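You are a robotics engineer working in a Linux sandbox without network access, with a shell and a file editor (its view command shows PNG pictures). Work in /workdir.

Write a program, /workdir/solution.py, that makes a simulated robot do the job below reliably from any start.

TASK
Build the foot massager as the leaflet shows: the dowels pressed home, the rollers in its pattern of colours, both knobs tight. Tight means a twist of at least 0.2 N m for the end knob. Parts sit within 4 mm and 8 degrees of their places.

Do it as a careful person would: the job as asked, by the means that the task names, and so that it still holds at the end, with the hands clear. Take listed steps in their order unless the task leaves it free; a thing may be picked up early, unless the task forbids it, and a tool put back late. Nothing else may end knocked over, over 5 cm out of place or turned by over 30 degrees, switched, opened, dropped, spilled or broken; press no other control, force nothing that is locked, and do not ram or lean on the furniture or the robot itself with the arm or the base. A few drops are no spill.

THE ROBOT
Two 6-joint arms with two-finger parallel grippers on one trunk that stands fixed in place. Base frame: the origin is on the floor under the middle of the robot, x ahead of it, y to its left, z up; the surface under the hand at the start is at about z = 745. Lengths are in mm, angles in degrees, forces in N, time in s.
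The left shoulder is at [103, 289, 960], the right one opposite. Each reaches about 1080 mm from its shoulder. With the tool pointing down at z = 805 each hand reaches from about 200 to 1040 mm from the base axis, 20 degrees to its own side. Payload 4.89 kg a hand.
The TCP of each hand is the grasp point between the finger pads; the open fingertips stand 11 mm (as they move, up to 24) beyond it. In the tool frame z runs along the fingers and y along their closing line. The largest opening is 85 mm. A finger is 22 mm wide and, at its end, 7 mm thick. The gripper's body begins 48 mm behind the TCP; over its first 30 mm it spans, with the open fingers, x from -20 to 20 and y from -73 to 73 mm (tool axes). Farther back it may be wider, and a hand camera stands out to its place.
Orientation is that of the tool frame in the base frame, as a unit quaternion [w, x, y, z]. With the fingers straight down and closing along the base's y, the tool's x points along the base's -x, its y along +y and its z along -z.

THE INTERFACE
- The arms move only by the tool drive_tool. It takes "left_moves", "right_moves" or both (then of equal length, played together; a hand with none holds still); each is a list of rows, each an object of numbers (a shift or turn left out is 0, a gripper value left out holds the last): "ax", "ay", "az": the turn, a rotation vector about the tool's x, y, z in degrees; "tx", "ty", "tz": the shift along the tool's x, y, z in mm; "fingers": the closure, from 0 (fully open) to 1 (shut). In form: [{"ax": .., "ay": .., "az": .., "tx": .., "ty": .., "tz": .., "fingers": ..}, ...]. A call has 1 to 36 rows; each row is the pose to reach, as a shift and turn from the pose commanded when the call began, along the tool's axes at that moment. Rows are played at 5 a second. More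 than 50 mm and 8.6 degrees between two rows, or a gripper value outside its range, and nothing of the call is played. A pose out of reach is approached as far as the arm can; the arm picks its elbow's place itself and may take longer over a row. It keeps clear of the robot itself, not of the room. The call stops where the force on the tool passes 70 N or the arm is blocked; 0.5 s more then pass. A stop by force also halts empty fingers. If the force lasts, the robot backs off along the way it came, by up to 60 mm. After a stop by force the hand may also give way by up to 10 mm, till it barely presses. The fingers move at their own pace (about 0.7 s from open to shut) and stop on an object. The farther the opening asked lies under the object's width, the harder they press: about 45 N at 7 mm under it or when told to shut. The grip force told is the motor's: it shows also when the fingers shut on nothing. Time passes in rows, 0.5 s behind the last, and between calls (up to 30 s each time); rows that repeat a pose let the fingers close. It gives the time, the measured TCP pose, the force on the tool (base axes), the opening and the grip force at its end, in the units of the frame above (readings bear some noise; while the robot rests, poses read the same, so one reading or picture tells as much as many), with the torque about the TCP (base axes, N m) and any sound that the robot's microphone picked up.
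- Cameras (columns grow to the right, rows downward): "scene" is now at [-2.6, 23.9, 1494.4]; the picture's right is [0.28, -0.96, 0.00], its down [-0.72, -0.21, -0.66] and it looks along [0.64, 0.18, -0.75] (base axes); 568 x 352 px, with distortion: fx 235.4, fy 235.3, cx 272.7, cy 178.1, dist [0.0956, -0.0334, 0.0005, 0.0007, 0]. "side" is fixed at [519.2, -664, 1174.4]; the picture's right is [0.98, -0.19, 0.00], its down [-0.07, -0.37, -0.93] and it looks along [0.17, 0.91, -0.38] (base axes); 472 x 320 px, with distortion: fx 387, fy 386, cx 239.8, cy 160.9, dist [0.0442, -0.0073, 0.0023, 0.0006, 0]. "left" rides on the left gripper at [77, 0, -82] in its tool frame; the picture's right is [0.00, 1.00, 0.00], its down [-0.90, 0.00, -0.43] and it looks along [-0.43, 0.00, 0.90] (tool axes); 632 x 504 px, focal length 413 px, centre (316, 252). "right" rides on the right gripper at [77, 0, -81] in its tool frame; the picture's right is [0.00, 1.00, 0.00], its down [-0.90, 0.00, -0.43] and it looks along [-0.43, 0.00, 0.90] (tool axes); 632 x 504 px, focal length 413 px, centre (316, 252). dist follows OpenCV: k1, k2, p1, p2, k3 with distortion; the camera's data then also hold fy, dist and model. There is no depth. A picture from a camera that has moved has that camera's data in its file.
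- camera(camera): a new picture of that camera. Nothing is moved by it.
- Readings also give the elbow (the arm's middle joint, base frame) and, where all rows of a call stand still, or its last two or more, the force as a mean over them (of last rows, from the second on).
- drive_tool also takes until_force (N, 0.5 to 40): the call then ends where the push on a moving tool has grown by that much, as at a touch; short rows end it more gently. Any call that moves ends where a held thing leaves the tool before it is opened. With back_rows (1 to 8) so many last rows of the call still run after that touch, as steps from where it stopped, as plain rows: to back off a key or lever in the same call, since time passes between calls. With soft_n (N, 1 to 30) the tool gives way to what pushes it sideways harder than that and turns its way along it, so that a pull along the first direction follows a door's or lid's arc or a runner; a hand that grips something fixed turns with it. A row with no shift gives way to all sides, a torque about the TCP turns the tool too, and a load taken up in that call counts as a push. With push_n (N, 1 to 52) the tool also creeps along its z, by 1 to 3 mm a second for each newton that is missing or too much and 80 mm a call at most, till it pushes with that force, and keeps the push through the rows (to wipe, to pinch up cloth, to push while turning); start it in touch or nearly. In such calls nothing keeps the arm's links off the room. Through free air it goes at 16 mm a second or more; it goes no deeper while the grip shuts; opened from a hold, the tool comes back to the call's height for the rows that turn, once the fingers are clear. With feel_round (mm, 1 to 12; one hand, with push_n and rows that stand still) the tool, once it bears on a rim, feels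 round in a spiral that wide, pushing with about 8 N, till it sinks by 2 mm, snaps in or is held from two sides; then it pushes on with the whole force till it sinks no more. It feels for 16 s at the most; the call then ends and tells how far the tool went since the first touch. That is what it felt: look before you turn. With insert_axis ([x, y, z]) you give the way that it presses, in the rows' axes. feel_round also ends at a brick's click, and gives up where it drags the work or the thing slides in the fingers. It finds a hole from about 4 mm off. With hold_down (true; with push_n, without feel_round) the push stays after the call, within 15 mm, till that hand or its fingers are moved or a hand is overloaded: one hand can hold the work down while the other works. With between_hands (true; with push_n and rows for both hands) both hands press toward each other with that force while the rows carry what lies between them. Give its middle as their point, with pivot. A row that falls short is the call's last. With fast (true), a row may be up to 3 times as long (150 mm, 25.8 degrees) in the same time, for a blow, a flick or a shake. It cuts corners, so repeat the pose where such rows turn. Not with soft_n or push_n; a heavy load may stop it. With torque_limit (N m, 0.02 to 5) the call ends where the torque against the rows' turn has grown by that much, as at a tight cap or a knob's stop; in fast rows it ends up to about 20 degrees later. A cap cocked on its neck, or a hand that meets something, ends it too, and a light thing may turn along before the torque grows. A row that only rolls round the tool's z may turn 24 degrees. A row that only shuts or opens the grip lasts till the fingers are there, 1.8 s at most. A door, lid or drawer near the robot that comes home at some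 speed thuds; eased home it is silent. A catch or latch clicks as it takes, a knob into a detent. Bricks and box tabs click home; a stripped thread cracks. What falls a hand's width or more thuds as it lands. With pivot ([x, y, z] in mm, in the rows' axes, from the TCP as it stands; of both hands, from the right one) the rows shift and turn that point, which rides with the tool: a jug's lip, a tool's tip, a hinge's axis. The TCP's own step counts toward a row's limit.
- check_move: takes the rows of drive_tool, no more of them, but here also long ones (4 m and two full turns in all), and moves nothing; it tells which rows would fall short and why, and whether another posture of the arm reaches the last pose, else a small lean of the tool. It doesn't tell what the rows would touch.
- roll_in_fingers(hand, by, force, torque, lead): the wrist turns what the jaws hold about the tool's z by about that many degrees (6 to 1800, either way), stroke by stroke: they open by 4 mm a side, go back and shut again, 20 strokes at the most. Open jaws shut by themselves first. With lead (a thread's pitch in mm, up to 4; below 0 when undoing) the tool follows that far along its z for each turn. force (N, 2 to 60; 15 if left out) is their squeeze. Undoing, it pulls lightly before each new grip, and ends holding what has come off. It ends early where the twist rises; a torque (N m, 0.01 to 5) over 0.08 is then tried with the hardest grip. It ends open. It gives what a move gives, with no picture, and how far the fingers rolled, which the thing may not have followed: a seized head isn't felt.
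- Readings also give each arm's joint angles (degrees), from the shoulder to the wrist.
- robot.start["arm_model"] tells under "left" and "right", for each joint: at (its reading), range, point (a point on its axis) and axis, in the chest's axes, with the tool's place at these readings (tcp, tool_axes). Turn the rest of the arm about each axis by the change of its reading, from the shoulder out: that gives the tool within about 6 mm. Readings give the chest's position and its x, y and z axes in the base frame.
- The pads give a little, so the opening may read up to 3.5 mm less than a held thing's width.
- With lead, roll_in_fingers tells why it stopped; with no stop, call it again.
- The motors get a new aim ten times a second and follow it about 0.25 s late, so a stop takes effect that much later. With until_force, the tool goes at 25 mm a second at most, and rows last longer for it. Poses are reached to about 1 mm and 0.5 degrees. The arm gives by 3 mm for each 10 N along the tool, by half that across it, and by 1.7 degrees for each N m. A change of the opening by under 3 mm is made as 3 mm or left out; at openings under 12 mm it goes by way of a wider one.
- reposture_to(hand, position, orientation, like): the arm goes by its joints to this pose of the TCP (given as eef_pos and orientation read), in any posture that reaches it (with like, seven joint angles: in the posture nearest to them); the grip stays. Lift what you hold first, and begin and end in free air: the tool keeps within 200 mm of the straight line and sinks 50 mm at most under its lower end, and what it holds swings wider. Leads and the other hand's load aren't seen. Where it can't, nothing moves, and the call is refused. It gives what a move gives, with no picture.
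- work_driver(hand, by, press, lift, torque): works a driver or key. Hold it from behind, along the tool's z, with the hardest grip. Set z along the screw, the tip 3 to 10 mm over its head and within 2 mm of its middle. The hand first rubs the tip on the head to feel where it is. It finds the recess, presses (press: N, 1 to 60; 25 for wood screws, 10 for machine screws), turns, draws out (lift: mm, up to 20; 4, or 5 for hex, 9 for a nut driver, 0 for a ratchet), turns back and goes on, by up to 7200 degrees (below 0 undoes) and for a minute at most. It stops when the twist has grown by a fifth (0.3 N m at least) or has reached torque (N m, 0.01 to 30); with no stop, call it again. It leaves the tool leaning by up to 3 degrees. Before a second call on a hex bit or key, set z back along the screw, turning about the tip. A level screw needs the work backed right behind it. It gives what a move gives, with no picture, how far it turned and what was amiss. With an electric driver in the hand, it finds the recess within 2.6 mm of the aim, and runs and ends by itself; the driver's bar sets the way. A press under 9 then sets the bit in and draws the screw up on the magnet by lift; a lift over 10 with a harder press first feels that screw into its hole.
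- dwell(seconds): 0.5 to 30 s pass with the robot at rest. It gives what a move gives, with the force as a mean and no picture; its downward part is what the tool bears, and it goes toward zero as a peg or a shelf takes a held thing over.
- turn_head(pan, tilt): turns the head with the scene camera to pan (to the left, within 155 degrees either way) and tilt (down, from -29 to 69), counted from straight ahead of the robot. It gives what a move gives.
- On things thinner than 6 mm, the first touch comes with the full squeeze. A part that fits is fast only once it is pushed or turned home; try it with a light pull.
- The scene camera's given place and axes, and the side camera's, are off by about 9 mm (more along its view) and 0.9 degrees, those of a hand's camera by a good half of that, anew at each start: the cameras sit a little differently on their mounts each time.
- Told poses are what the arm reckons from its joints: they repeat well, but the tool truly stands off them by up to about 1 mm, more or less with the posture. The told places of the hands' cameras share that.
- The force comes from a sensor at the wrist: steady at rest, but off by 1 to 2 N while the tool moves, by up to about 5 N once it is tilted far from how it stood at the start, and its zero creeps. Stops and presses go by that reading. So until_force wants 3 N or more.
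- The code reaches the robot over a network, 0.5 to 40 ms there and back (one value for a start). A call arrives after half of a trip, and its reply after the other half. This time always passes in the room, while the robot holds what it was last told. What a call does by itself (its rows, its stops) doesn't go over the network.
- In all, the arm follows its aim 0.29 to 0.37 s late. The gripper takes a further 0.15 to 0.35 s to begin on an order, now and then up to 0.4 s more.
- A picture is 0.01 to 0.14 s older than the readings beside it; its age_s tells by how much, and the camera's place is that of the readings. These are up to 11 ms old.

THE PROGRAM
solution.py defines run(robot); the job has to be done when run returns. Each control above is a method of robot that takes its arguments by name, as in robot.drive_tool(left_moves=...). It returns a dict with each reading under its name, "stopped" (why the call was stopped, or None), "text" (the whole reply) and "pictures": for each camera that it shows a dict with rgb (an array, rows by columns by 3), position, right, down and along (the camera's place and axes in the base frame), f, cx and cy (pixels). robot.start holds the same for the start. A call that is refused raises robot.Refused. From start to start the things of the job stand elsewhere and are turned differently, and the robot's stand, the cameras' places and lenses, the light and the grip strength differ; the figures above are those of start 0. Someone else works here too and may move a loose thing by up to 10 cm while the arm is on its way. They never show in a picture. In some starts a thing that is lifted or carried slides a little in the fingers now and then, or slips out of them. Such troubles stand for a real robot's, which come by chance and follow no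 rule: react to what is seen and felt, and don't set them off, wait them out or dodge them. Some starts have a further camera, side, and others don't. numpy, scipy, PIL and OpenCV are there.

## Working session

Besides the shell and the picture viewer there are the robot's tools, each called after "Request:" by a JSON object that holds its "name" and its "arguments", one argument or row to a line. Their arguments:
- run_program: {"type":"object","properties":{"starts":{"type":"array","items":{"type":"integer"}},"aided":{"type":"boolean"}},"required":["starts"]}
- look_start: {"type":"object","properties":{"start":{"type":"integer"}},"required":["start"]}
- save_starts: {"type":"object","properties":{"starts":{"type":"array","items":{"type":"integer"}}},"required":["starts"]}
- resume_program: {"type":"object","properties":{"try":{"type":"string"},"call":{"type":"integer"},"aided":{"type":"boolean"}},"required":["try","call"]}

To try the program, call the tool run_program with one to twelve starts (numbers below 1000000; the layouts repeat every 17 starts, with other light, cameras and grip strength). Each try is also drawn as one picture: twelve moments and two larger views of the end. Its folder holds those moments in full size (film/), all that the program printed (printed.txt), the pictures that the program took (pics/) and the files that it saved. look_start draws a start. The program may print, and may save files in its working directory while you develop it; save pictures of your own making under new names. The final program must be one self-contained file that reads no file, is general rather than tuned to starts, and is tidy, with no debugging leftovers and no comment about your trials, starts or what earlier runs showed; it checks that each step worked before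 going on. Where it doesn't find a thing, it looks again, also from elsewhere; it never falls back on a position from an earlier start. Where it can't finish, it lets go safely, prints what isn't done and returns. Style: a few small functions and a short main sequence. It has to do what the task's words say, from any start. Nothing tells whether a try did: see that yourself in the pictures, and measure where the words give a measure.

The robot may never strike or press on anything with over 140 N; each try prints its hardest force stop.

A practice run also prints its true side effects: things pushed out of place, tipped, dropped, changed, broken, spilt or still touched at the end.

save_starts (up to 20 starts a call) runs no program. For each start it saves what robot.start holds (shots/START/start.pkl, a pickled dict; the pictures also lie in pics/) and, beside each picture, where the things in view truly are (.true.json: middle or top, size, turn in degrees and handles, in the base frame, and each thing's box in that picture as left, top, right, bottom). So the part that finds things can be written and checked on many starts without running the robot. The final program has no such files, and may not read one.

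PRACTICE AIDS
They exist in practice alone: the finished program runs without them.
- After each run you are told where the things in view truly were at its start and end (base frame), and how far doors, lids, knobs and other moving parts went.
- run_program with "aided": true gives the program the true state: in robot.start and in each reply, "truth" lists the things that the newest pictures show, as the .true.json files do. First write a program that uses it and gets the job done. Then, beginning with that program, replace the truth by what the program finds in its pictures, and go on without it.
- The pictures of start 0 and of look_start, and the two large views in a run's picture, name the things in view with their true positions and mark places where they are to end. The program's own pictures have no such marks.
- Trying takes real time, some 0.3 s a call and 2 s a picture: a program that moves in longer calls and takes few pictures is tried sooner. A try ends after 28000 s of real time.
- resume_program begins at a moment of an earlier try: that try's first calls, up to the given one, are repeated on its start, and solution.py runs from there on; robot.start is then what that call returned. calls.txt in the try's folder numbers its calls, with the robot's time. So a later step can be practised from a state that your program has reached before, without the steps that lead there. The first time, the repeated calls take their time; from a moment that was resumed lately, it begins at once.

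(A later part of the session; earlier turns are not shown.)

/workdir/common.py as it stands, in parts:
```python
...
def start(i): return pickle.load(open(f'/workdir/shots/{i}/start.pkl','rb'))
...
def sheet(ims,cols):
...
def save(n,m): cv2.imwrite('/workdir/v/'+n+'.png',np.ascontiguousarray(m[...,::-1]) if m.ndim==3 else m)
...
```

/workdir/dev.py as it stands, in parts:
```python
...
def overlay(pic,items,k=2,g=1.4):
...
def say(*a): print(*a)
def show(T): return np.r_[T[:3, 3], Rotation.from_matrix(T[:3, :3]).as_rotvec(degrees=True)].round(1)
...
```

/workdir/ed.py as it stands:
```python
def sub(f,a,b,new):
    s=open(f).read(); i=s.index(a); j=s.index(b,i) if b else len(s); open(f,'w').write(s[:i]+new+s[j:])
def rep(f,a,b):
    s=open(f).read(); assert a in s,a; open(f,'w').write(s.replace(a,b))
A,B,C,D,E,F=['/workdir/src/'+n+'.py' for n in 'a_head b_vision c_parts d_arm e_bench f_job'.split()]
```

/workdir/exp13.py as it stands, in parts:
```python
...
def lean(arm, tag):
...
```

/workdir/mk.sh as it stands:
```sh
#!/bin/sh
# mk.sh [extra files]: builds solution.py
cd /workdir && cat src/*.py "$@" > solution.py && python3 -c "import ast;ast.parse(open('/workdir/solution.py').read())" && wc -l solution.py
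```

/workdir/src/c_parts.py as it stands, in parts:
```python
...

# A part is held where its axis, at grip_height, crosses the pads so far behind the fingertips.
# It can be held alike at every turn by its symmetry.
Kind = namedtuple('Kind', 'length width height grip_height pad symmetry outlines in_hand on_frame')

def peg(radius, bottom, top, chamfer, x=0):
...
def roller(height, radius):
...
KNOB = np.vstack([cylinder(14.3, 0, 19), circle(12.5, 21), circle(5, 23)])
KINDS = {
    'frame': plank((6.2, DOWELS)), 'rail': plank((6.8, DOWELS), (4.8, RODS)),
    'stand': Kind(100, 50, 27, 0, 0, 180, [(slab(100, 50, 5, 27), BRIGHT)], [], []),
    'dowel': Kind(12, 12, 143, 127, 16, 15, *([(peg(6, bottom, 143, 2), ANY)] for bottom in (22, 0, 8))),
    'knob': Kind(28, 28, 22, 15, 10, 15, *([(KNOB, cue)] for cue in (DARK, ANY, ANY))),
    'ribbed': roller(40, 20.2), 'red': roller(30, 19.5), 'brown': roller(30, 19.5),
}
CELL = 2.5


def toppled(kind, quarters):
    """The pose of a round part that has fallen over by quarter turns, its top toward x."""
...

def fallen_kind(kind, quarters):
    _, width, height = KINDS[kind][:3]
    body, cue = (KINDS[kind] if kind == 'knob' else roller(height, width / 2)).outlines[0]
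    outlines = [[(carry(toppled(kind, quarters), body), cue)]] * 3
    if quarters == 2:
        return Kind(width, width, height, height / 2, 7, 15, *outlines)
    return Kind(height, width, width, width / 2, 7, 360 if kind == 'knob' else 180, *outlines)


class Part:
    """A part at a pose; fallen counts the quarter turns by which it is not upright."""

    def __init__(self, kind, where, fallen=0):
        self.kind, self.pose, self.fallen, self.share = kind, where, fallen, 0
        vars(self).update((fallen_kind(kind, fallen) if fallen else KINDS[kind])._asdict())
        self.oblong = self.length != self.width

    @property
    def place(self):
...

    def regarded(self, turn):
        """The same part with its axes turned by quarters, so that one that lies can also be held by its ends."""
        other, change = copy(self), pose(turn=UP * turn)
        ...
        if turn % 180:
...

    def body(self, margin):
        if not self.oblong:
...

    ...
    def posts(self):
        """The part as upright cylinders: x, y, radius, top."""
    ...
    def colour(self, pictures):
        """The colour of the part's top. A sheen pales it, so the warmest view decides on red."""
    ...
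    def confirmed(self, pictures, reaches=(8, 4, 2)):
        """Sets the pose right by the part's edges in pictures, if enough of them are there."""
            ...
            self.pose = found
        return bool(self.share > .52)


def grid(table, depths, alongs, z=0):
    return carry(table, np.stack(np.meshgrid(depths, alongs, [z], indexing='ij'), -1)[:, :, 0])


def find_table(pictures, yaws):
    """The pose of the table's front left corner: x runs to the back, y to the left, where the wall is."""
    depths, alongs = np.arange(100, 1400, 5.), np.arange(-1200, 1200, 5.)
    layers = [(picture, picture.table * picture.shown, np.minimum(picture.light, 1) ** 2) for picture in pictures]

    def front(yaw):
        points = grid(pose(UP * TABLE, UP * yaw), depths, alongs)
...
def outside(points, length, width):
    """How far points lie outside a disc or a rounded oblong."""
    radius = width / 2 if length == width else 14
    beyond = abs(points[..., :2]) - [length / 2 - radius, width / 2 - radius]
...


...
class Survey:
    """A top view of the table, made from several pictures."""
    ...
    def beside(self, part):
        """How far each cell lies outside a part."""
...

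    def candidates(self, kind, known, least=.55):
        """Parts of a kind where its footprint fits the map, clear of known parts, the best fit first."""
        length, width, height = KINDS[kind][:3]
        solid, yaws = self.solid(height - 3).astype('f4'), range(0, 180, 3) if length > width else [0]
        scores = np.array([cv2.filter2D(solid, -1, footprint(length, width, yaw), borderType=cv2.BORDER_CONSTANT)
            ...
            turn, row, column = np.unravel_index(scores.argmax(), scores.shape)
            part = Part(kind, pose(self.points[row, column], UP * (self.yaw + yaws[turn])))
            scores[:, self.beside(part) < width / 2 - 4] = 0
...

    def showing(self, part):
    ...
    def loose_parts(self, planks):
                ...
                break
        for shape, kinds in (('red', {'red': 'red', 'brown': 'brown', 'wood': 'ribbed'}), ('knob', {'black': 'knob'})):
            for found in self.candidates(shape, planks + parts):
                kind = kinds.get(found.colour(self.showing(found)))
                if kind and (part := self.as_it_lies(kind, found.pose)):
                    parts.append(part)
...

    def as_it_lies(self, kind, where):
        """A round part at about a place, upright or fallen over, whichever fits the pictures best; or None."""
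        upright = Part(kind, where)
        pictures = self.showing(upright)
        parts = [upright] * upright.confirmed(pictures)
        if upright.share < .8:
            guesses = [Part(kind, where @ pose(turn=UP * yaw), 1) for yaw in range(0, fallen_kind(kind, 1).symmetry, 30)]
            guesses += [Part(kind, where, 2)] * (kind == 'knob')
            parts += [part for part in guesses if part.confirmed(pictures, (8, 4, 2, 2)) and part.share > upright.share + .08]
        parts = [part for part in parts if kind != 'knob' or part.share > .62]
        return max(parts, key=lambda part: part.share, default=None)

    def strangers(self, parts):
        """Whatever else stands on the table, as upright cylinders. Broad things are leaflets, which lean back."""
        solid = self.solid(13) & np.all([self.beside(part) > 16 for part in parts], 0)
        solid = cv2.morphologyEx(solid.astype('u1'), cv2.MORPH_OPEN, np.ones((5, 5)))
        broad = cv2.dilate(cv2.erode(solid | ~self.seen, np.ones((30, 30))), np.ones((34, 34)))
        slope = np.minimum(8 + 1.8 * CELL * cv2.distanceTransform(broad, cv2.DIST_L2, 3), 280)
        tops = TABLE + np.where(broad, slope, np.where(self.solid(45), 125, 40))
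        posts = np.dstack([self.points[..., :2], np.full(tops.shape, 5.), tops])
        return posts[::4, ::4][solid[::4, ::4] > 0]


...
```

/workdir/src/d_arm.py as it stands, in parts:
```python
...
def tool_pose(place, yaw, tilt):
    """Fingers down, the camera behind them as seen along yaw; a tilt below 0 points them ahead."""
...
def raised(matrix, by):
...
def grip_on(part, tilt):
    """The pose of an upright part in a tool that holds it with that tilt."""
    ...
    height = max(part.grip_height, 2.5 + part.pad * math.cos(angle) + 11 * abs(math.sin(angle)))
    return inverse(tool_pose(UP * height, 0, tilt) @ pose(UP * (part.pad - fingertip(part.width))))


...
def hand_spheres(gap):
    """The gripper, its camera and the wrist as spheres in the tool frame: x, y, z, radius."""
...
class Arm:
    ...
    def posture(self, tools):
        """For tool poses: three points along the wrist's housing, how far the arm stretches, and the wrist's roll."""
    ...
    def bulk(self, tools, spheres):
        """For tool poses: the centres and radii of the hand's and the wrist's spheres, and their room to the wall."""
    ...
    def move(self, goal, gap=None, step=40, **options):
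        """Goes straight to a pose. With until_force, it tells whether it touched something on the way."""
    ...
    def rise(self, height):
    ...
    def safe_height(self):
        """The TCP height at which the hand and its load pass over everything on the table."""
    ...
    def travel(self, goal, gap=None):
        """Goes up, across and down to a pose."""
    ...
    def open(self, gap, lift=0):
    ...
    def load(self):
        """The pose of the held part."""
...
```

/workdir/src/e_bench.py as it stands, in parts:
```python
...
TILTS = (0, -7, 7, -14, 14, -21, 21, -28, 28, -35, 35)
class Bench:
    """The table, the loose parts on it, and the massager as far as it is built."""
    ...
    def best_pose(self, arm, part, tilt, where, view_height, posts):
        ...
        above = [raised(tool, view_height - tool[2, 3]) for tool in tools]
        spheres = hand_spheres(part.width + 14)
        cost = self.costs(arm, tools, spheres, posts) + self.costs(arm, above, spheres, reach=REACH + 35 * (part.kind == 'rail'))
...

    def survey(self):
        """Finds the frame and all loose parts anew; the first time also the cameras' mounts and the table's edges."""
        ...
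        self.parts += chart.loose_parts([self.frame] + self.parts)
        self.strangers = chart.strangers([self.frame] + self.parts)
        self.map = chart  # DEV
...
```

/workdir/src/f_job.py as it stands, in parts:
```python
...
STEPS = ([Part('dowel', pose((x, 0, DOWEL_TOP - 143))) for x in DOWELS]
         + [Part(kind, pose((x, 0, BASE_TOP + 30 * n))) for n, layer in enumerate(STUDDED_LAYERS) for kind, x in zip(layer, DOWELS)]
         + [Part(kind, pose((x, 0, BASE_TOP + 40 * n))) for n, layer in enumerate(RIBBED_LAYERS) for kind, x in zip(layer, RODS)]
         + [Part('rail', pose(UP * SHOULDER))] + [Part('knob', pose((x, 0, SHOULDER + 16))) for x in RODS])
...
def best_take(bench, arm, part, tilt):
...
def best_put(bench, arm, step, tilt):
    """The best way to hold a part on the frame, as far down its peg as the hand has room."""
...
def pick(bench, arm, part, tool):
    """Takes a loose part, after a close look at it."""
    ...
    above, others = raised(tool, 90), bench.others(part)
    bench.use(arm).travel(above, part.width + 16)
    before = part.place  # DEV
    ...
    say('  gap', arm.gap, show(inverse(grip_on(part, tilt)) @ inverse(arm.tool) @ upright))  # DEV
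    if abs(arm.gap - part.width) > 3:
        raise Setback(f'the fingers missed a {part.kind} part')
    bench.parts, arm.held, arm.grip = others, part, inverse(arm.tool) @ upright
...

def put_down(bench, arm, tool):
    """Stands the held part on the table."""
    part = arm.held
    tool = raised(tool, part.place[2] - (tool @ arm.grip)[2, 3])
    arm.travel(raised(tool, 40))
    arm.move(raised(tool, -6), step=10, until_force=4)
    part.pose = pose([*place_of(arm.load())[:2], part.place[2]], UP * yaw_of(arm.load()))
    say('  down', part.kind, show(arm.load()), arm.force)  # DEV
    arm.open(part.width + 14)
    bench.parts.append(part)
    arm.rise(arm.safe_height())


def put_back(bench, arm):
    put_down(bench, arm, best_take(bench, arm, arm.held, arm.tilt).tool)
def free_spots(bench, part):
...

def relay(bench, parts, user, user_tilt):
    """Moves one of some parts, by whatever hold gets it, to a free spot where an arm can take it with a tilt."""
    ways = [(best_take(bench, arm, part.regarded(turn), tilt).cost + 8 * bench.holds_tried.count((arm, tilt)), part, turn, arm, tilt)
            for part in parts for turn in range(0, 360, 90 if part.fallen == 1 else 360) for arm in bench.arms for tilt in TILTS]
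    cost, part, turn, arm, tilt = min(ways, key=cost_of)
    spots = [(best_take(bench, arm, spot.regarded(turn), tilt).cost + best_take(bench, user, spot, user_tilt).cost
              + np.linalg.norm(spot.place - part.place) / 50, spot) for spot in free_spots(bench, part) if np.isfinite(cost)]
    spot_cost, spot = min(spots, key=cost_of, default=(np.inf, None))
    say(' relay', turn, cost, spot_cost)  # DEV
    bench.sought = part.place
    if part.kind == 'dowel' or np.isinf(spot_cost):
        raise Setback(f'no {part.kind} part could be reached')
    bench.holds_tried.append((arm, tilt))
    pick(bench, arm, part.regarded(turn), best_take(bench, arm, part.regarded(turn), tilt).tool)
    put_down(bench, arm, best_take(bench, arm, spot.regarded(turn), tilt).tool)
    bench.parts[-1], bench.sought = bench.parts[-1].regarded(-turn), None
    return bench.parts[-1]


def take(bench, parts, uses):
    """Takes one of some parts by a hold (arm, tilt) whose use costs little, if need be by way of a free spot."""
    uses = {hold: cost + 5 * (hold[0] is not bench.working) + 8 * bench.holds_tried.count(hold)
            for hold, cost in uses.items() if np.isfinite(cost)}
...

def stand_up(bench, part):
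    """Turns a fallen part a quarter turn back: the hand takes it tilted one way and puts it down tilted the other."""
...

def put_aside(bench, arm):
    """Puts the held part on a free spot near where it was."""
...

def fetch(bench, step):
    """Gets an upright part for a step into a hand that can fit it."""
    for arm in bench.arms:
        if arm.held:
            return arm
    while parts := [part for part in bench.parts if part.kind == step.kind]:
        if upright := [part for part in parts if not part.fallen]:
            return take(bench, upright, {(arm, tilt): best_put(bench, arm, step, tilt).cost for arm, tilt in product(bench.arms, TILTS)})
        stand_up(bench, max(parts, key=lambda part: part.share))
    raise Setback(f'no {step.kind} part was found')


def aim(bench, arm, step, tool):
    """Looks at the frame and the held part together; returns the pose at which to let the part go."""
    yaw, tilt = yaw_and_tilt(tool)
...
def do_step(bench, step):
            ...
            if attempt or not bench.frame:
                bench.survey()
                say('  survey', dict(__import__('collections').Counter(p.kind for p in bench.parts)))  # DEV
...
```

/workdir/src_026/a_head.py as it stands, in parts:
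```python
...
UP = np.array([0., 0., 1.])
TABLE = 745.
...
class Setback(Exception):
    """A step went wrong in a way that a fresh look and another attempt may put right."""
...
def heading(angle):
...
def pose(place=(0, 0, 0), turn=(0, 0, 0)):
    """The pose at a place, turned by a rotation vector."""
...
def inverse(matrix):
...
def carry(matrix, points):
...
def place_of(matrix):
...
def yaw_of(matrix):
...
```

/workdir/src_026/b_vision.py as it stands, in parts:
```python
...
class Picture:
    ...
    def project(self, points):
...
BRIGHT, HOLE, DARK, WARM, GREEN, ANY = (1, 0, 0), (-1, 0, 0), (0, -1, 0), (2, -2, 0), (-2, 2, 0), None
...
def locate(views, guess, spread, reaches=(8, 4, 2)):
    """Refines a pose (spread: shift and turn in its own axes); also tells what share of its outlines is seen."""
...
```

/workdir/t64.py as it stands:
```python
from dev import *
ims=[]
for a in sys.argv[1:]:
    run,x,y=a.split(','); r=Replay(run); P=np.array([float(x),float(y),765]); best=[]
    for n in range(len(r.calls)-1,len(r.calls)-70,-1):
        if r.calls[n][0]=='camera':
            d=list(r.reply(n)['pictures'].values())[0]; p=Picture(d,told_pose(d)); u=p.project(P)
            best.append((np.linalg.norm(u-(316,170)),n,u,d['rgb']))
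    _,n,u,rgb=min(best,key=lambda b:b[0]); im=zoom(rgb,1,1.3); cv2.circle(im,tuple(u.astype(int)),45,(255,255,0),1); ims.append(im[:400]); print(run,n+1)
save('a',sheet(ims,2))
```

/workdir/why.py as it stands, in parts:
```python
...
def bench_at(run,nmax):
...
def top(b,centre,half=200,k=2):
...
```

View /workdir/v/a.png

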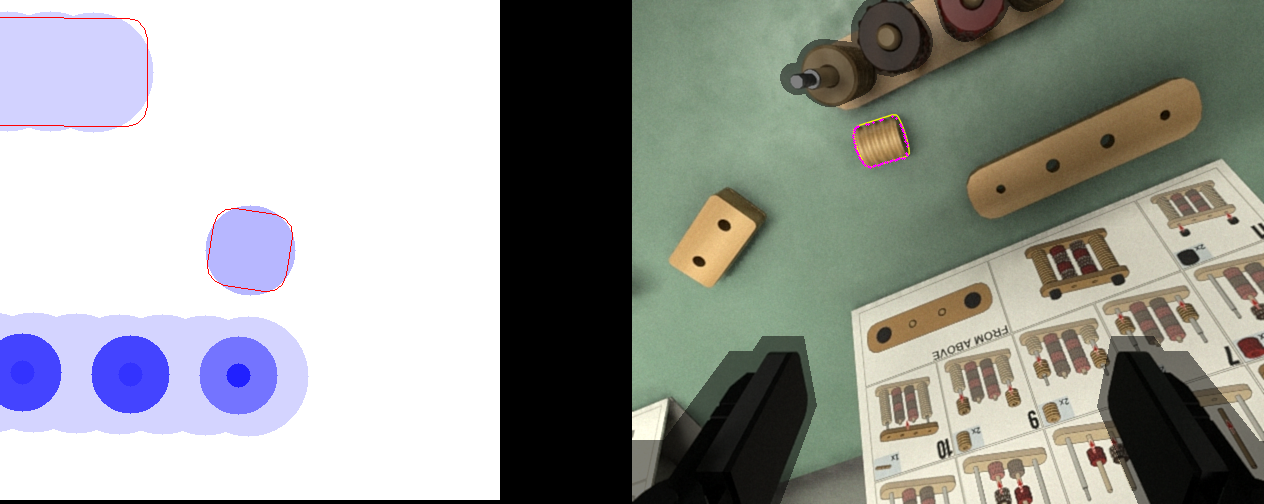

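```bash
cd /workdir && cat > t68.py <<'E'
from why import *
g,r,b=bench_at(sys.argv[1],int(sys.argv[2])); globals().update({k:v for k,v in g.items() if not k.startswith('__')})
part=[p for p in b.parts if p.kind==sys.argv[3]][0]
for arm in b.arms:
  for turn in (0,90,180,270):
    q=part.regarded(turn); out=[]
    for tilt in (-28,-14,-7,0,14,35):
        tool=q.pose@inverse(grip_on(q,tilt)); tools=tool[None]; sp=hand_spheres(q.width+14); posts=b.posts(ignoring=q)
        housing,stretch,roll=arm.posture(tools); centres,radii,wall=arm.bulk(tools,sp)
        aside = np.linalg.norm(centres[:, :, None, :2] - posts[:, :2], axis=-1) - posts[:, 2]
        apart = np.hypot(np.maximum(aside, 0), np.maximum(centres[..., 2:] - posts[:, 3], 0)) - radii[:, None]
        out.append('%d: room %.0f str %.0f roll %.0f oth %.0f'%(tilt,apart.min(),stretch[0],roll[0],np.linalg.norm(housing - arm.base * (1, -1, 1), axis=-1).min()))
    print(arm.side,round(yaw_of(q.pose)),' | '.join(out))
print(r.start['arm_model'].keys())
E
python3 t68.py 035_start45 85 ribbed; python3 -c "
from common import *
s=start(0); print(s['arm_model']['left'])"
```

```text
{'at': [-17.97, -8.7, 0.0, 110.35, 101.72, 90.01, -17.96], 'range': [[-170.0, 170.0], [-95.0, 112.0], [0.0, 0.0], [2.0, 164.0], [-66.0, 273.0], [-170.0, 170.0], [-175.0, 175.0]], 'point': [[60.0, 420.0, 0.0], [102.6, 288.7, 0.0], [102.6, 288.7, 0.0], [1.0, 393.5, 420.1], [366.2, 511.9, 341.0], [405.4, 391.1, 341.0], [500.6, 422.0, 241.1]], 'axis': [[0.0, 0.0, -1.0], [-0.3085, 0.9512, 0.0], [0.0, 0.0, 0.0], [-0.3085, 0.9512, 0.0], [0.3085, -0.9512, 0.0], [0.9512, 0.3085, 0.0013], [-0.0011, -0.0006, 1.0]], 'slides': [False, False, False, False, False, False, False], 'tcp': [500.8, 422.1, 99.1], 'tool_axes': [[-1.0, -0.0001, -0.0011], [-0.0001, 1.0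, 0.0006], [0.0011, 0.0006, -1.0]]}
```

```bash
cd /workdir && sed -i "s/if not k.startswith('__')})/if not k.startswith('__') and k!='print'})/" t68.py && python3 t68.py 035_start45 85 ribbed
```

```text
left 82 -28: room -11 str 676 roll -104 oth 750 | -14: room -12 str 655 roll -99 oth 788 | -7: room -13 str 646 roll -96 oth 809 | 0: room -13 str 638 roll -94 oth 830 | 14: room -12 str 624 roll -89 oth 872 | 35: room -18 str 614 roll -80 oth 933
left 172 -28: room 28 str 770 roll 177 oth 917 | -14: room 27 str 704 roll 177 oth 872 | -7: room 15 str 670 roll 176 oth 850 | 0: room 2 str 638 roll 176 oth 830 | 14: room -19 str 577 roll 176 oth 794 | 35: room -30 str 509 roll 176 oth 757
left -98 -28: room -20 str 616 roll 97 oth 914 | -14: room -12 str 624 roll 91 oth 872 | -7: room -12 str 631 roll 89 oth 851 | 0: room -13 str 638 roll 86 oth 830 | 14: room -12 str 655 roll 81 oth 788 | 35: room -7 str 687 roll 72 oth 733
left -8 -28: room -38 str 528 roll -4 oth 766 | -14: room -19 str 577 roll -4 oth 794 | -7: room -16 str 607 roll -4 oth 811 | 0: room -15 str 638 roll -4 oth 830 | 14: room -19 str 704 roll -3 oth 872 | 35: room 29 str 802 roll -3 oth 939
right 82 -28: room -11 str 695 roll -55 oth 733 | -14: room -12 str 734 roll -54 oth 712 | -7: room -13 str 756 roll -53 oth 702 | 0: room -13 str 780 roll -52 oth 694 | 14: room -12 str 829 roll -48 oth 680 | 35: room -18 str 904 roll -39 oth 671
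right 172 -28: room 28 str 876 roll -149 oth 807 | -14: room 27 str 826 roll -145 oth 751 | -7: room 15 str 803 roll -143 oth 722 | 0: room 2 str 780 roll -142 oth 694 | 14: room -19 str 738 roll -140 oth 639 | 35: room -30 str 694 roll -140 oth 570
right -98 -28: room -20 str 879 roll 138 oth 672 | -14: room -12 str 829 roll 132 oth 680 | -7: room -12 str 804 roll 130 oth 686 | 0: room -13 str 780 roll 128 oth 694 | 14: room -12 str 734 roll 126 oth 712 | 35: room -7 str 680 roll 125 oth 745
right -8 -28: room -38 str 705 roll 40 oth 590 | -14: room -19 str 738 roll 40 oth 639 | -7: room -16 str 758 roll 39 oth 666 | 0: room -15 str 780 roll 38 oth 694 | 14: room -19 str 826 roll 35 oth 751 | 35: room 29 str 901 roll 28 oth 835
dict_keys(['left', 'right'])
```

```bash
cd /workdir && for d in runs/0{1,2,3}*; do if [ -f $d/log.txt ] && grep -q STEP $d/log.txt; then echo "$(basename $d) $(grep -c STEP $d/log.txt): $(awk '/^STEP/{n++} /slipped out/{printf "%s@%d ", $4, n}' $d/log.txt)"; fi; done | awk 'NF>2 || 1' | column -c 200
```

```text
bash: column: command not found
```

```bash
cd /workdir && for d in runs/0{1,2,3}*; do if [ -f $d/log.txt ] && grep -q STEP $d/log.txt; then echo -n "$(basename $d | sed 's/_start/:/')[$(awk '/^STEP/{n++} /slipped out/{printf "%s@%d ", $4, n}' $d/log.txt)] "; fi; done; echo; grep -h "gauge" runs/02[68]*/log.txt runs/031*/log.txt | awk '{printf "%s ", $2}'
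```

```text
011:0[] 012:0[] 013:0[] 015:0[] 016:1[] 016:12[red@5 ] 016:16[] 016:9[] 018:19[] 018:20[] 018:21[ribbed@13 ] 018:26[] 018:29[red@5 knob@19 ] 018:33[] 019:10[ribbed@12 ribbed@16 ] 019:11[] 019:5[] 019:6[] 019:7[] 019:8[] 020:13[ribbed@13 ] 020:14[] 020:15[brown@10 ] 020:6[] 020:8[rail@17 ] 026:34[] 026:35[] 026:36[] 026:37[] 026:38[] 026:43[] 026:46[knob@19 ] 026:50[] 028:39[] 028:40[] 028:41[ribbed@15 ] 028:42[] 028:44[ribbed@12 ] 028:45[red@4 red@9 ribbed@15 ] 028:47[] 028:48[red@5 ] 028:49[knob@19 ] 028:52[] 031:41[] 031:44[red@4 ribbed@11 ] 031:45[brown@10 ] 031:47[] 031:48[brown@6 ribbed@13 ribbed@16 ] 031:52[] 
0.3 0.5 0.5 0.1 2.0 -0.1 -0.1 -0.1 0.2 0.0 0.6 1.2 0.9 -0.1 -0.7 -0.4 -0.0 0.1 -0.7 -0.2 0.0 -0.2 -0.5 -0.1 0.2 0.7 -0.7 -1.1 -0.7 -0.8 -0.1 -0.2 0.8 1.1 0.2 -0.1 0.1 0.7 -0.9 -0.5 0.1 -0.6 -0.5 -0.2 -1.0 -0.4 
```

```bash
cd /workdir && cp -r src src_036
cat > e8.py <<'E'
from ed import *
rep(C,'''# A part is held where its axis, at grip_height, crosses the pads so far behind the fingertips.
# It can be held alike at every turn by its symmetry.
Kind = namedtuple('Kind', 'length width height grip_height pad symmetry outlines in_hand on_frame')''',
'''# A part is held at grip_height and grip_along from its middle, by the pads so far behind the fingertips.
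# It can be held alike at every turn by its symmetry.
Kind = namedtuple('Kind', 'length width height grip_height pad symmetry outlines in_hand on_frame grip_along', defaults=[0])''')
sub(C,'def fallen_kind','class Part:','''def fallen_kind(kind, quarters):
    _, width, height = KINDS[kind][:3]
    body = {'knob': KNOB, 'dowel': peg(6, 0, height, 2)}.get(kind, roller(height, width / 2).outlines[0][0])
    outlines = [[(carry(toppled(kind, quarters), body), DARK if kind == 'knob' else WARM)]] * 3
    if quarters == 2:
        return Kind(width, width, height, height / 2, 7, 15, *outlines)
    return Kind(height, width, width, width / 2, 7, 360 if kind == 'knob' else 180, *outlines, 52 * (kind == 'dowel'))


''')
rep(C,'''        self.oblong = self.length != self.width
''','''        self.oblong, self.span, self.turn = self.length != self.width, self.width, 0
''')
sub(C,'    def regarded','    def body','''    def regarded(self, turn, along=0):
        """The same part with its axes turned, to be held along those. Held askew, it spans more than its width."""
        other, change = copy(self), pose(turn=UP * turn)
        other.pose, other.outlines = self.pose @ change, [(carry(inverse(change), body), cue) for body, cue in self.outlines]
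        other.span = abs(heading(turn)[:2]) @ (self.width, self.length)
        other.width = min(self.width, self.length) if turn % 90 else other.span
        other.turn, other.grip_along = 90 * round(turn / 90), along
        return other

    def holds(self):
        """The ways to hold a part just for moving it: also off its middle and, if it lies, by its ends or askew."""
        turns = range(0, self.symmetry, 15) if self.fallen == 1 and self.kind != 'dowel' else [0]
        off = self.length / 3 if self.oblong else 5
        return [self.regarded(turn, along) for turn in turns for along in ([0] if turn % 90 else [0, off, -off])]

''')
rep(C,'''        return bool(self.share > .52)

''','''        return bool(self.share > .52)

    def leaning(self, pictures):
        """The same part, fitted with its height and lean left free. Its pose stays level; its outlines take the lean."""
        other, middle = copy(self), UP * self.height / 2
        outlines = [(body - middle, cue) for body, cue in self.outlines]
        spread = 5, 5, 4, 12 * (not self.fallen), 12, 15 * self.oblong
        found, other.share = locate([(picture, outlines) for picture in pictures], self.pose @ pose(middle), spread, (12, 8, 8, 4, 2))
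        other.pose = pose(place_of(found) - middle, UP * yaw_of(found))
        other.outlines = [(carry(inverse(other.pose) @ found, body), cue) for body, cue in outlines]
        return other

''')
rep(C,"radius = width / 2 if length == width else 14","radius = width / 2 if length == width else min(width / 2, 14)")
rep(C,"def candidates(self, kind, known, least=.55):","def candidates(self, kind, known, least=.55, fallen=0):")
rep(C,'''        length, width, height = KINDS[kind][:3]
        solid,''','''        length, width, height = (fallen_kind(kind, fallen) if fallen else KINDS[kind])[:3]
        solid,''')
rep(C,"UP * (self.yaw + yaws[turn])))","UP * (self.yaw + yaws[turn])), fallen)")
sub(C,'    def as_it_lies','    def strangers','''    def as_it_lies(self, kind, where):
        """A round part at about a place, upright or fallen over, whichever fits the pictures best; or None."""
        upright = Part(kind, where)
        pictures = self.showing(upright)
        parts = [upright] * upright.confirmed(pictures)
        if upright.share < .8:
            parts += [part for part in fallen_over(kind, where)
                      if part.confirmed(pictures, (8, 4, 2, 2)) and part.share > upright.share + .08]
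        parts = [part for part in parts if kind != 'knob' or part.share > .62]
        return max(parts, key=lambda part: part.share, default=None)

    def strays(self, kind, known):
        """A keener search for a missing part, which may lie against or on something else. Gives one at the most."""
        parts = []
        for found in islice(self.candidates(kind, known, .3, int(kind == 'dowel')), 15):
            if found.colour(self.showing(found)) == COLOURS[kind]:
                guesses = [found] + ([] if found.oblong else fallen_over(kind, found.pose))
                parts += [guess.leaning(self.showing(found)) for guess in guesses]
        say('  strays', [(p.place.round(), p.fallen, round(p.share, 2)) for p in sorted(parts, key=lambda part: -part.share)[:4]])  # DEV
        return [part for part in sorted(parts, key=lambda part: -part.share)[:1] if part.share > .55]

''')
rep(C,'''def grid(table''','''def fallen_over(kind, where):
    """The ways in which a round part may have come to rest at a place, other than upright."""
    lying = [Part(kind, where @ pose(turn=UP * yaw), 1) for yaw in range(0, fallen_kind(kind, 1).symmetry, 30)]
    return lying + [Part(kind, where, 2)] * (kind == 'knob')


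def grid(table''')
rep(C,"CELL = 2.5\n","COLOURS = {**dict.fromkeys(KINDS, 'wood'), 'red': 'red', 'brown': 'brown', 'knob': 'black'}\nCELL = 2.5\n")
rep(C,'''        for shape, kinds in (('red', {'red': 'red', 'brown': 'brown', 'wood': 'ribbed'}), ('knob', {'black': 'knob'})):
            for found in self.candidates(shape, planks + parts):
                kind = kinds.get(found.colour(self.showing(found)))
''','''        for kinds in ('red', 'brown', 'ribbed'), ('knob',):
            for found in self.candidates(kinds[0], planks + parts):
                kind = {COLOURS[kind]: kind for kind in kinds}.get(found.colour(self.showing(found)))
''')
rep(D,"tool_pose(UP * height, 0, tilt) @ pose(UP * (part.pad","tool_pose((part.grip_along, 0, height), 0, tilt) @ pose(UP * (part.pad")
rep(E,"spheres = hand_spheres(part.width + 14)","spheres = hand_spheres(part.span + 14)")
rep(E,"    def survey(self):","    def survey(self, wanted):")
rep(E,'''        self.strangers = chart''','''        if wanted not in [part.kind for part in self.parts + [arm.held for arm in self.arms if arm.held]]:
            self.parts += chart.strays(wanted, [self.frame] + self.parts)
        self.strangers = chart''')
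rep(F,"bench.survey()","bench.survey(step.kind)")
rep(F,"above, part.width + 16","above, part.span + 16")
rep(F,"    if abs(arm.gap - part.width) > 3:\n        raise Setback(f'the fingers missed","    if not part.width - 3 < arm.gap < part.span + 3:\n        raise Setback(f'the fingers missed")
sub(F,'def put_down','def put_back','''def put_down(bench, arm, tool):
    """Stands the held part on the table, or a dowel in its stand."""
    part = arm.held
    level = part.place[2] if part.kind == 'dowel' else TABLE
    tool = raised(tool, level - (tool @ arm.grip)[2, 3])
    arm.travel(raised(tool, 40))
    arm.move(raised(tool, -6), step=10, until_force=4)
    bench.parts.append(Part(part.kind, pose([*place_of(arm.load())[:2], level], UP * (yaw_of(arm.load()) - part.turn)), part.fallen))
    say('  down', part.kind, show(arm.load()), arm.force)  # DEV
    arm.open(part.span + 14)
    arm.rise(arm.safe_height())


''')
sub(F,'def relay','def take','''def relay(bench, parts, user, user_tilt):
    """Moves one of some parts, by whatever hold gets it, to a free spot where an arm can take it with a tilt."""
    ways = [(best_take(bench, arm, hold, tilt).cost + 2 * (hold.span - hold.width) + 10 * bool(hold.grip_along)
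             + 8 * bench.holds_tried.count((arm, tilt)), hold, arm, tilt)
            for part in parts for hold in part.holds() for arm in bench.arms for tilt in TILTS]
    cost, hold, arm, tilt = min(ways, key=cost_of)
    spots = [(best_take(bench, arm, spot.regarded(hold.turn, hold.grip_along), tilt), spot)
             for spot in free_spots(bench, hold) if np.isfinite(cost)]
    cost, tool = min(((way.cost + best_take(bench, user, spot, user_tilt).cost + np.linalg.norm(spot.place - hold.place) / 50,
                       way.tool) for way, spot in spots), key=cost_of, default=(np.inf, None))
    say(' relay', hold.turn, hold.span, hold.grip_along, min(ways, key=cost_of)[0], cost)  # DEV
    bench.sought = hold.place
    if np.isinf(cost) or hold.kind == 'dowel' and not hold.fallen:
        raise Setback(f'no {hold.kind} part could be reached')
    bench.holds_tried.append((arm, tilt))
    pick(bench, arm, hold, best_take(bench, arm, hold, tilt).tool)
    put_down(bench, arm, tool)
    bench.sought = None
    return bench.parts[-1]


''')
sub(F,'def stand_up','def put_aside','''def stand_up(bench, part, step):
    """Turns a fallen part a quarter turn back: the hand takes it tilted one way and is then tilted the other.

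    The part is stood on the table for a fresh hold, but a dowel stays in the hand.
    """
    stays = part.kind == 'dowel'
    arm = take(bench, [part], {(arm, 50): best_put(bench, arm, step, -40).cost if stays else 0 for arm in bench.arms})
    arm.held, arm.tilt = Part(part.kind, arm.held.pose, part.fallen - 1), arm.tilt - 90
    arm.grip = arm.first_grip = arm.grip @ toppled(part.kind, part.fallen) @ inverse(toppled(part.kind, arm.held.fallen))
    if not stays:
        put_aside(bench, arm)


''')
sub(F,'def fetch','def aim','''def fetch(bench, step):
    """Gets an upright part for a step into a hand that can fit it."""
    while not (holders := [arm for arm in bench.arms if arm.held]):
        parts = [part for part in bench.parts if part.kind == step.kind]
        if not parts:
            raise Setback(f'no {step.kind} part was found')
        if upright := [part for part in parts if not part.fallen]:
            take(bench, upright, {(arm, tilt): best_put(bench, arm, step, tilt).cost for arm, tilt in product(bench.arms, TILTS)})
        else:
            stand_up(bench, max(parts, key=lambda part: part.share), step)
    return holders[0]


''')
E
python3 e8.py && cat > t69.py <<'E'
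# current code's survey on a recorded run's last pictures
from why import *
import time
g,r,b=bench_at(sys.argv[1],int(sys.argv[2]))
from dev import *
kind=sys.argv[3]
pics=b.map.pictures
chart=Survey(pics,b.table,b.middle); frame=Part('frame',b.frame.pose); known=[frame]+[Part(p.kind,p.pose,p.fallen) for p in b.parts if p.kind!=kind]
t=time.time(); S=chart.strays(kind,known); print(time.time()-t)
nb=Bench(r); nb.table[:]=b.table; nb.frame=frame; nb.fitted=STEPS[:len(b.fitted)]; nb.parts=known[1:]+S; nb.strangers=chart.strangers(known+S); nb.middle=b.middle
if S:
    part=S[0]; t=time.time()
    ways=sorted([(round(best_take(nb,arm,h,tilt).cost),h.turn,round(h.span),round(h.grip_along),arm.side,tilt) for h in part.holds() for arm in nb.arms for tilt in TILTS if np.isfinite(best_take(nb,arm,h,tilt).cost)])
    print(len(ways),ways[:8],time.time()-t)
    best=sorted(chart.showing(part),key=lambda p:np.linalg.norm(p.project(part.place)-(316,170)))[:2]
    def crop(p):
        u=(p.project(part.place)*2).astype(int); im=overlay(p,[(part.pose,part.outlines)],2); return im[max(u[1]-150,0):u[1]+150,max(u[0]-150,0):u[0]+150]
    save('a',sheet([top(nb,part.place,75)]+[crop(p) for p in best],3))
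E
python3 t69.py 035_start45 85 ribbed; python3 t69.py 033_start41 111 ribbed
```

```text
  strays [(array([751., 137., 746.]), 1, np.float64(0.76)), (array([751., 136., 746.]), 1, np.float64(0.75)), (array([751., 136., 746.]), 1, np.float64(0.7)), (array([750., 137., 758.]), 1, np.float64(0.47))]
0.6412525177001953
51 [(10, 90, 49, 0, 'left', -7), (13, 90, 54, 0, 'left', -14), (13, 90, 54, 0, 'left', -14), (14, 90, 49, 0, 'left', -14), (15, 90, 54, 0, 'left', -7), (15, 90, 54, 0, 'left', -7), (16, 90, 54, 0, 'left', 0), (17, 90, 54, 0, 'left', -21)] 0.9766941070556641
  strays [(array([1004.,  210.,  753.]), 1, np.float64(0.77)), (array([1005.,  210.,  753.]), 1, np.float64(0.77)), (array([1004.,  210.,  752.]), 1, np.float64(0.67)), (array([998., 205., 762.]), 1, np.float64(0.48))]
0.7253460884094238
4 [(18, 0, 39, -13, 'left', -21), (23, 180, 48, 0, 'left', -28), (24, 0, 39, 0, 'left', -21), (30, 180, 48, 0, 'left', -21)] 0.8085155487060547
```

View /workdir/v/a.png

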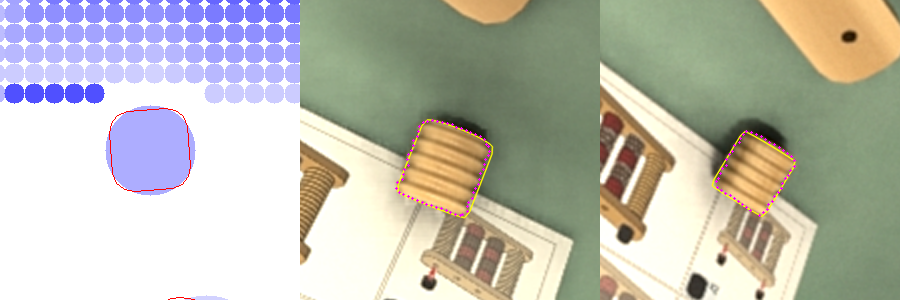

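```bash
cd /workdir && cat > e9.py <<'E'
from ed import *
sub(C,'''        solid = self.solid(13) & np.all''','''        posts = np.dstack''','''        solid = self.solid(13)
        broad = cv2.dilate(cv2.erode((solid | ~self.seen).astype('u1'), np.ones((30, 30))), np.ones((34, 34)))
        slope = np.minimum(8 + 1.8 * CELL * cv2.distanceTransform(broad, cv2.DIST_L2, 3), 280)
        tops = TABLE + np.where(cv2.dilate(broad, np.ones((9, 9))), slope, np.where(self.solid(45), 125, 40))
        solid &= np.all([self.beside(part) > 16 for part in parts], 0)
        solid = cv2.morphologyEx(solid.astype('u1'), cv2.MORPH_OPEN, np.ones((5, 5)))
''')
E
python3 e9.py && python3 t69.py 033_start41 111 ribbed | tail -1; ./mk.sh st41.py cont.py devlog.py
```

```text
10 [(18, 0, 39, -13, 'left', -21), (21, 180, 48, 0, 'left', -28), (26, 0, 39, 0, 'left', -21), (26, 180, 48, 0, 'left', -21), (31, 180, 54, 0, 'left', -28), (32, 180, 54, 0, 'left', -35), (37, 180, 54, 0, 'left', 28), (38, 180, 54, 0, 'left', 35)] 0.7530183792114258
1353 solution.py
```

Request:
{"name": "resume_program", "arguments": {
  "try": "runs/028_start41",
  "call": 329
}}

```text
start 41: the program ran to its end; ended at 775 s after 99 calls; force stops 0; side effects: none; picture: runs/037_start41/film.png
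truly, at the start (base frame, mm): massager frame middle [766.0, 89.0, 827.0], turned -98.0 degrees; ribbed roller middle [894.0, 254.0, 765.0], turned 168.0 degrees; ribbed roller middle [953.0, 339.0, 765.0], turned -158.0 degrees; ribbed roller middle [989.0, -200.0, 765.0], turned 30.0 degrees; brown studded roller middle [810.0, 273.0, 760.0], turned -42.0 degrees; red studded roller middle [831.0, 389.0, 760.0], turned -146.0 degrees; brown studded roller middle [662.0, -173.0, 760.0], turned 27.0 degrees; red studded roller middle [730.0, -132.0, 760.0], turned 170.0 degrees; red studded roller middle [724.0, 484.0, 760.0], turned 159.0 degrees; brown studded roller middle [758.0, -268.0, 760.0], turned 150.0 degrees; red studded roller middle [675.0, 29.0, 760.0], turned -150.0 degrees; brown studded roller middle [670.0, 249.0, 760.0], turned -10.0 degrees; ribbed roller middle [732.0, 337.0, 765.0], turned -131.0 degrees; ribbed roller middle [847.0, -73.0, 765.0], turned -163.0 degrees; ribbed roller middle [662.0, 178.0, 765.0], turned -22.0 degrees; side rail middle [886.0, 97.0, 753.0], turned 82.0 degrees
truly, at the end (base frame, mm): massager frame middle [765.0, 90.0, 827.0], turned -98.0 degrees; ribbed roller middle [776.0, 170.0, 821.0], turned 122.0 degrees; ribbed roller middle [754.0, 10.0, 861.0], turned -173.0 degrees; ribbed roller middle [776.0, 170.0, 861.0], turned 97.0 degrees; brown studded roller middle [769.0, 117.0, 776.0], turned -107.0 degrees; red studded roller middle [762.0, 63.0, 836.0], turned 125.0 degrees; brown studded roller middle [768.0, 116.0, 836.0], turned 5.0 degrees; red studded roller middle [768.0, 116.0, 806.0], turned -131.0 degrees; red studded roller middle [769.0, 116.0, 866.0], turned 34.0 degrees; brown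 studded roller middle [762.0, 64.0, 866.0], turned -158.0 degrees; red studded roller middle [761.0, 63.0, 776.0], turned 172.0 degrees; brown studded roller middle [762.0, 63.0, 806.0], turned -102.0 degrees; ribbed roller middle [755.0, 10.0, 781.0], turned 155.0 degrees; ribbed roller middle [755.0, 10.0, 821.0], turned -124.0 degrees; ribbed roller middle [776.0, 171.0, 781.0], turned -88.0 degrees; side rail middle [886.0, 97.0, 753.0], turned 82.0 degrees
True
```

```bash
cd /workdir && cut -c1-150 runs/037_start41/log.txt | grep -vE "planks|frame" | tail -n +9 | head -40; ./mk.sh st45.py cont.py devlog.py
```

```text
  try False [ 0.7 -0.2 -1.4  0.1 -0.1 -0.2] z 95.1 [ 0.7  2.5 -1. ]
  on 0.71 [ 0.2 -0.9 -0.9  0.   0.   0. ]
 cost inf
 relay 180 53.77499074759311 0 52.16444019590902 46.046604336180714
 pick ribbed 1 [998.32 188.4  745.  ] left [ -8. -21.]
  seen 0.88 [-0.52 -0.19  0.  ]
  gap 37.5 [-0.2 -0.6 -0.4 -0.1 -0.2  0.3]
  down ribbed [ 702.  -122.4  744.6   -0.2    0.1  -44.9] [-1.3  0.1  0.8]
 pick ribbed 1 [ 702.04 -122.44  745.  ] right [-45.  50.]
  seen 0.66 [-1.98 -0.5   0.  ]
  gap 37.5 [-0.3 -0.8  0.1 -0.3  0.2  0.2]
  down ribbed [ 704.8 -121.9  744.9   -0.1   -0.    14.6] [ 1.5  0.8 -3. ]
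 cost 10.0
 pick ribbed 0 [ 704.84 -121.85  745.  ] right [15. -0.]
  seen 1.0 [0.85 0.62 0.  ]
  gap 37.5 [ 0.3  0.8 -0.4  0.1 -0.1  0.4]
  grip ribbed 0.97 [ 0.5  0.1 -1.6  0.1  0.2 -0. ]
 put [52. -0.] at [754.1    9.66 841.08]
  try False [ 0.1  0.  -1.8  0.2  0.3 -0.3] z 94.3 [-0.3 -1.2  3.8]
  on 0.72 [ 0.2  0.3 -0.4  0.   0.  -0. ]
1353 solution.py
```

Request:
{"name": "resume_program", "arguments": {
  "try": "runs/028_start45",
  "call": 433
}}

```text
start 45: the program ran to its end; ended at 1390 s after 413 calls; force stops 0; side effects: none; picture: runs/038_start45/film.png
truly, at the start (base frame, mm): massager frame middle [691.0, 225.0, 827.0], turned -92.0 degrees; ribbed roller middle [546.0, 188.0, 765.0], turned -88.0 degrees; ribbed roller middle [649.0, 440.0, 765.0], turned 124.0 degrees; ribbed roller middle [653.0, 31.0, 765.0], turned 178.0 degrees; brown studded roller middle [801.0, 555.0, 760.0], turned -51.0 degrees; red studded roller middle [731.0, 567.0, 760.0], turned -105.0 degrees; brown studded roller middle [515.0, 29.0, 760.0], turned 106.0 degrees; red studded roller middle [937.0, -83.0, 760.0], turned 62.0 degrees; red studded roller middle [618.0, 340.0, 760.0], turned 121.0 degrees; brown studded roller middle [757.0, 39.0, 760.0], turned -9.0 degrees; red studded roller middle [590.0, 35.0, 760.0], turned 14.0 degrees; brown studded roller middle [856.0, 112.0, 760.0], turned 72.0 degrees; ribbed roller middle [765.0, 216.0, 765.0], turned 136.0 degrees; ribbed roller middle [555.0, 123.0, 765.0], turned 98.0 degrees; ribbed roller middle [577.0, -85.0, 765.0], turned 91.0 degrees; side rail middle [841.0, 301.0, 753.0], turned -90.0 degrees
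truly, at the end (base frame, mm): massager frame middle [690.0, 222.0, 827.0], turned -91.0 degrees; ribbed roller middle [692.0, 303.0, 781.0], turned 16.0 degrees; ribbed roller middle [689.0, 140.0, 821.0], turned 43.0 degrees; ribbed roller middle [691.0, 302.0, 821.0], turned -106.0 degrees; brown studded roller middle [689.0, 195.0, 866.0], turned -168.0 degrees; red studded roller middle [689.0, 195.0, 836.0], turned 133.0 degrees; brown studded roller middle [690.0, 194.0, 806.0], turned 85.0 degrees; red studded roller middle [690.0, 248.0, 866.0], turned 75.0 degrees; red studded roller middle [691.0, 248.0, 806.0], turned 131.0 degrees; brown studded roller middle [691.0, 249.0, 776.0], turned -29.0 degrees; red studded roller middle [690.0, 194.0, 776.0], turned 50.0 degrees; brown studded roller middle [690.0, 249.0, 836.0], turned 29.0 degrees; ribbed roller middle [848.0, 290.0, 780.0], turned 131.0 degrees; ribbed roller middle [689.0, 141.0, 781.0], turned 32.0 degrees; ribbed roller middle [692.0, 303.0, 861.0], turned -77.0 degrees; side rail middle [841.0, 301.0, 753.0], turned -90.0 degrees
Setback: a ribbed part slipped out of the fingers
Setback: a ribbed part slipped out of the fingers
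Setback: no ribbed part was found
Setback: no ribbed part was found
Setback: no ribbed part was found
Setback: no ribbed part was found
Setback: no ribbed part was found
Setback: no ribbed part was found
Setback: no ribbed part was found
Setback: no ribbed part was found
Setback: no ribbed part was found
Setback: no ribbed part was found
False
```

```bash
cd /workdir && cut -c1-150 runs/038_start45/log.txt | grep -vE "planks|frame" | tail -n +9 | head -40
```

```text
  on 0.11 [-0.2 -0.7  0.4  0.   0.  -0. ]
 cost 32.0
 pick ribbed 0 [ 618.13 -176.38  745.  ] left [ 0. -7.]
  seen 0.99 [ 1.26 -0.93  0.  ]
  gap 38.4 [ 0.2 -0.7  0.2 -0.2 -0.1  0.1]
   ! 77 891 drive_tool thud stopped in row 10 (left hand): the held thing left the tool; the commanded pose is now the measured one
SETBACK 77 a ribbed part slipped out of the fingers
  survey {'rail': 1, 'stand': 1, 'ribbed': 1, 'knob': 2}
  on 0.14 [-0.3 -0.9  0.5  0.   0.   0. ]
 cost 25.0
 pick ribbed 0 [699.94 -39.52 745.  ] left [-30.   7.]
  seen 0.97 [0.84 0.94 0.  ]
  gap 37.6 [-1.  -0.1 -0.6  0.   0.2  0.1]
  grip ribbed 1.0 [ 0.4 -0.1 -0.6 -0.1 -0.7  0. ]
 put [59.  7.] at [691.88 302.64 840.96]
  try True [ 1.   0.4 39.1 -0.3 -0.2  0. ] z 135.0 [-0.2  0.4 -0.1]
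  grip ribbed 0.99 [ 0.6 -0.  -0.8 -0.1 -0.5  0. ]
  try True [ 1.2 -1.  39.2 -0.4 -0.4  0. ] z 135.1 [ 0.2  0.1 -0.4]
  grip ribbed 0.99 [ 0.4 -0.  -0.6 -0.1 -0.7  0. ]
  try True [-0.3  0.3 39.9  0.1  0.1  0.2] z 135.8 [ 0.2  0.2 -0.8]
  grip ribbed 0.98 [ 0.6 -0.  -0.7 -0.1 -0.7  0. ]
  try True [ 0.7  0.3 40.  -0.1 -0.5 -0.2] z 136.0 [1.4 1.8 0.1]
  grip ribbed 1.0 [ 0.6 -0.  -0.7 -0.  -0.8  0. ]
  try True [ 0.9 -0.4 39.8  0.1  0.2  0.2] z 135.7 [-2.1  1.9  1.5]
  grip ribbed 0.99 [ 0.6 -0.  -0.7 -0.  -0.8  0. ]
  try True [-0.5 -0.8 37.8 -0.3 -0.  -0.1] z 133.8 [ 1.7 -1.8 -1.5]
  grip ribbed 0.99 [ 0.5 -0.  -0.7 -0.  -0.9  0. ]
  try False [-1.2 -0.3 -0.8  0.2  0.2 -0.2] z 95.2 [-2.  -1.4  6.5]
  on 0.79 [ 0.4 -0.1 -0.3  0.   0.  -0. ]
SETBACK 157 no ribbed part was found
  strays []
  survey {'rail': 1, 'stand': 1, 'knob': 2}
  on 0.1 [-0.1 -0.2 -0.   0.   0.  -0. ]
SETBACK 184 no ribbed part was found
  strays []
  survey {'rail': 1, 'stand': 1, 'knob': 2}
  on 0.18 [ 0.3  0.9 -0.3  0.   0.  -0. ]
SETBACK 212 no ribbed part was found
  strays []
  survey {'rail': 1, 'stand': 1, 'knob': 2}
```

```bash
cd /workdir && cut -c1-150 runs/038_start45/log.txt | head -12; grep -E "frame" runs/038_start45/log.txt | head -6; python3 t64.py 038_start45,848,290
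```

```text
  planks [(array([841.75, 300.65, 743.91]), np.float64(0.4)), (array([689.1 , 222.74, 744.1 ]), np.float64(0.76))]
  survey {'rail': 1, 'stand': 1, 'ribbed': 1, 'knob': 2}
 cost 22.0
 pick ribbed 0 [ 628.08 -138.04  745.  ] left [-30.  -0.]
  seen 0.99 [1.18 0.38 0.  ]
  gap 38.8 [-0.2  0.1 -0.   0.2 -0.2 -0.3]
   ! 40 826 drive_tool thud stopped in row 6 (left hand): the held thing left the tool; the commanded pose is now the measured one
SETBACK 40 a ribbed part slipped out of the fingers
  planks [(array([689.24, 222.92, 745.25]), np.float64(0.78)), (array([840.6 , 300.79, 745.56]), np.float64(0.41))]
  survey {'rail': 1, 'stand': 1, 'ribbed': 1, 'knob': 2}
  frame 0.55 [-0.3  1.  -0.2 -0.3] truth None
  on 0.11 [-0.2 -0.7  0.4  0.   0.  -0. ]
  frame 0.55 [-0.3  1.  -0.2 -0.3] truth None
  frame 0.53 [-0.2  0.2  0.5 -0.1] truth None
  frame 0.76 [-0.6  0.4 -0.1 -1.4] truth None
  frame 0.71 [-0.2 -1.2  1.2  0.3] truth None
  frame 0.68 [ 0.8 -0.3 -0.7  0. ] truth None
  frame 0.73 [ 0.2 -0.3 -0.9  0.4] truth None
038_start45 376
```

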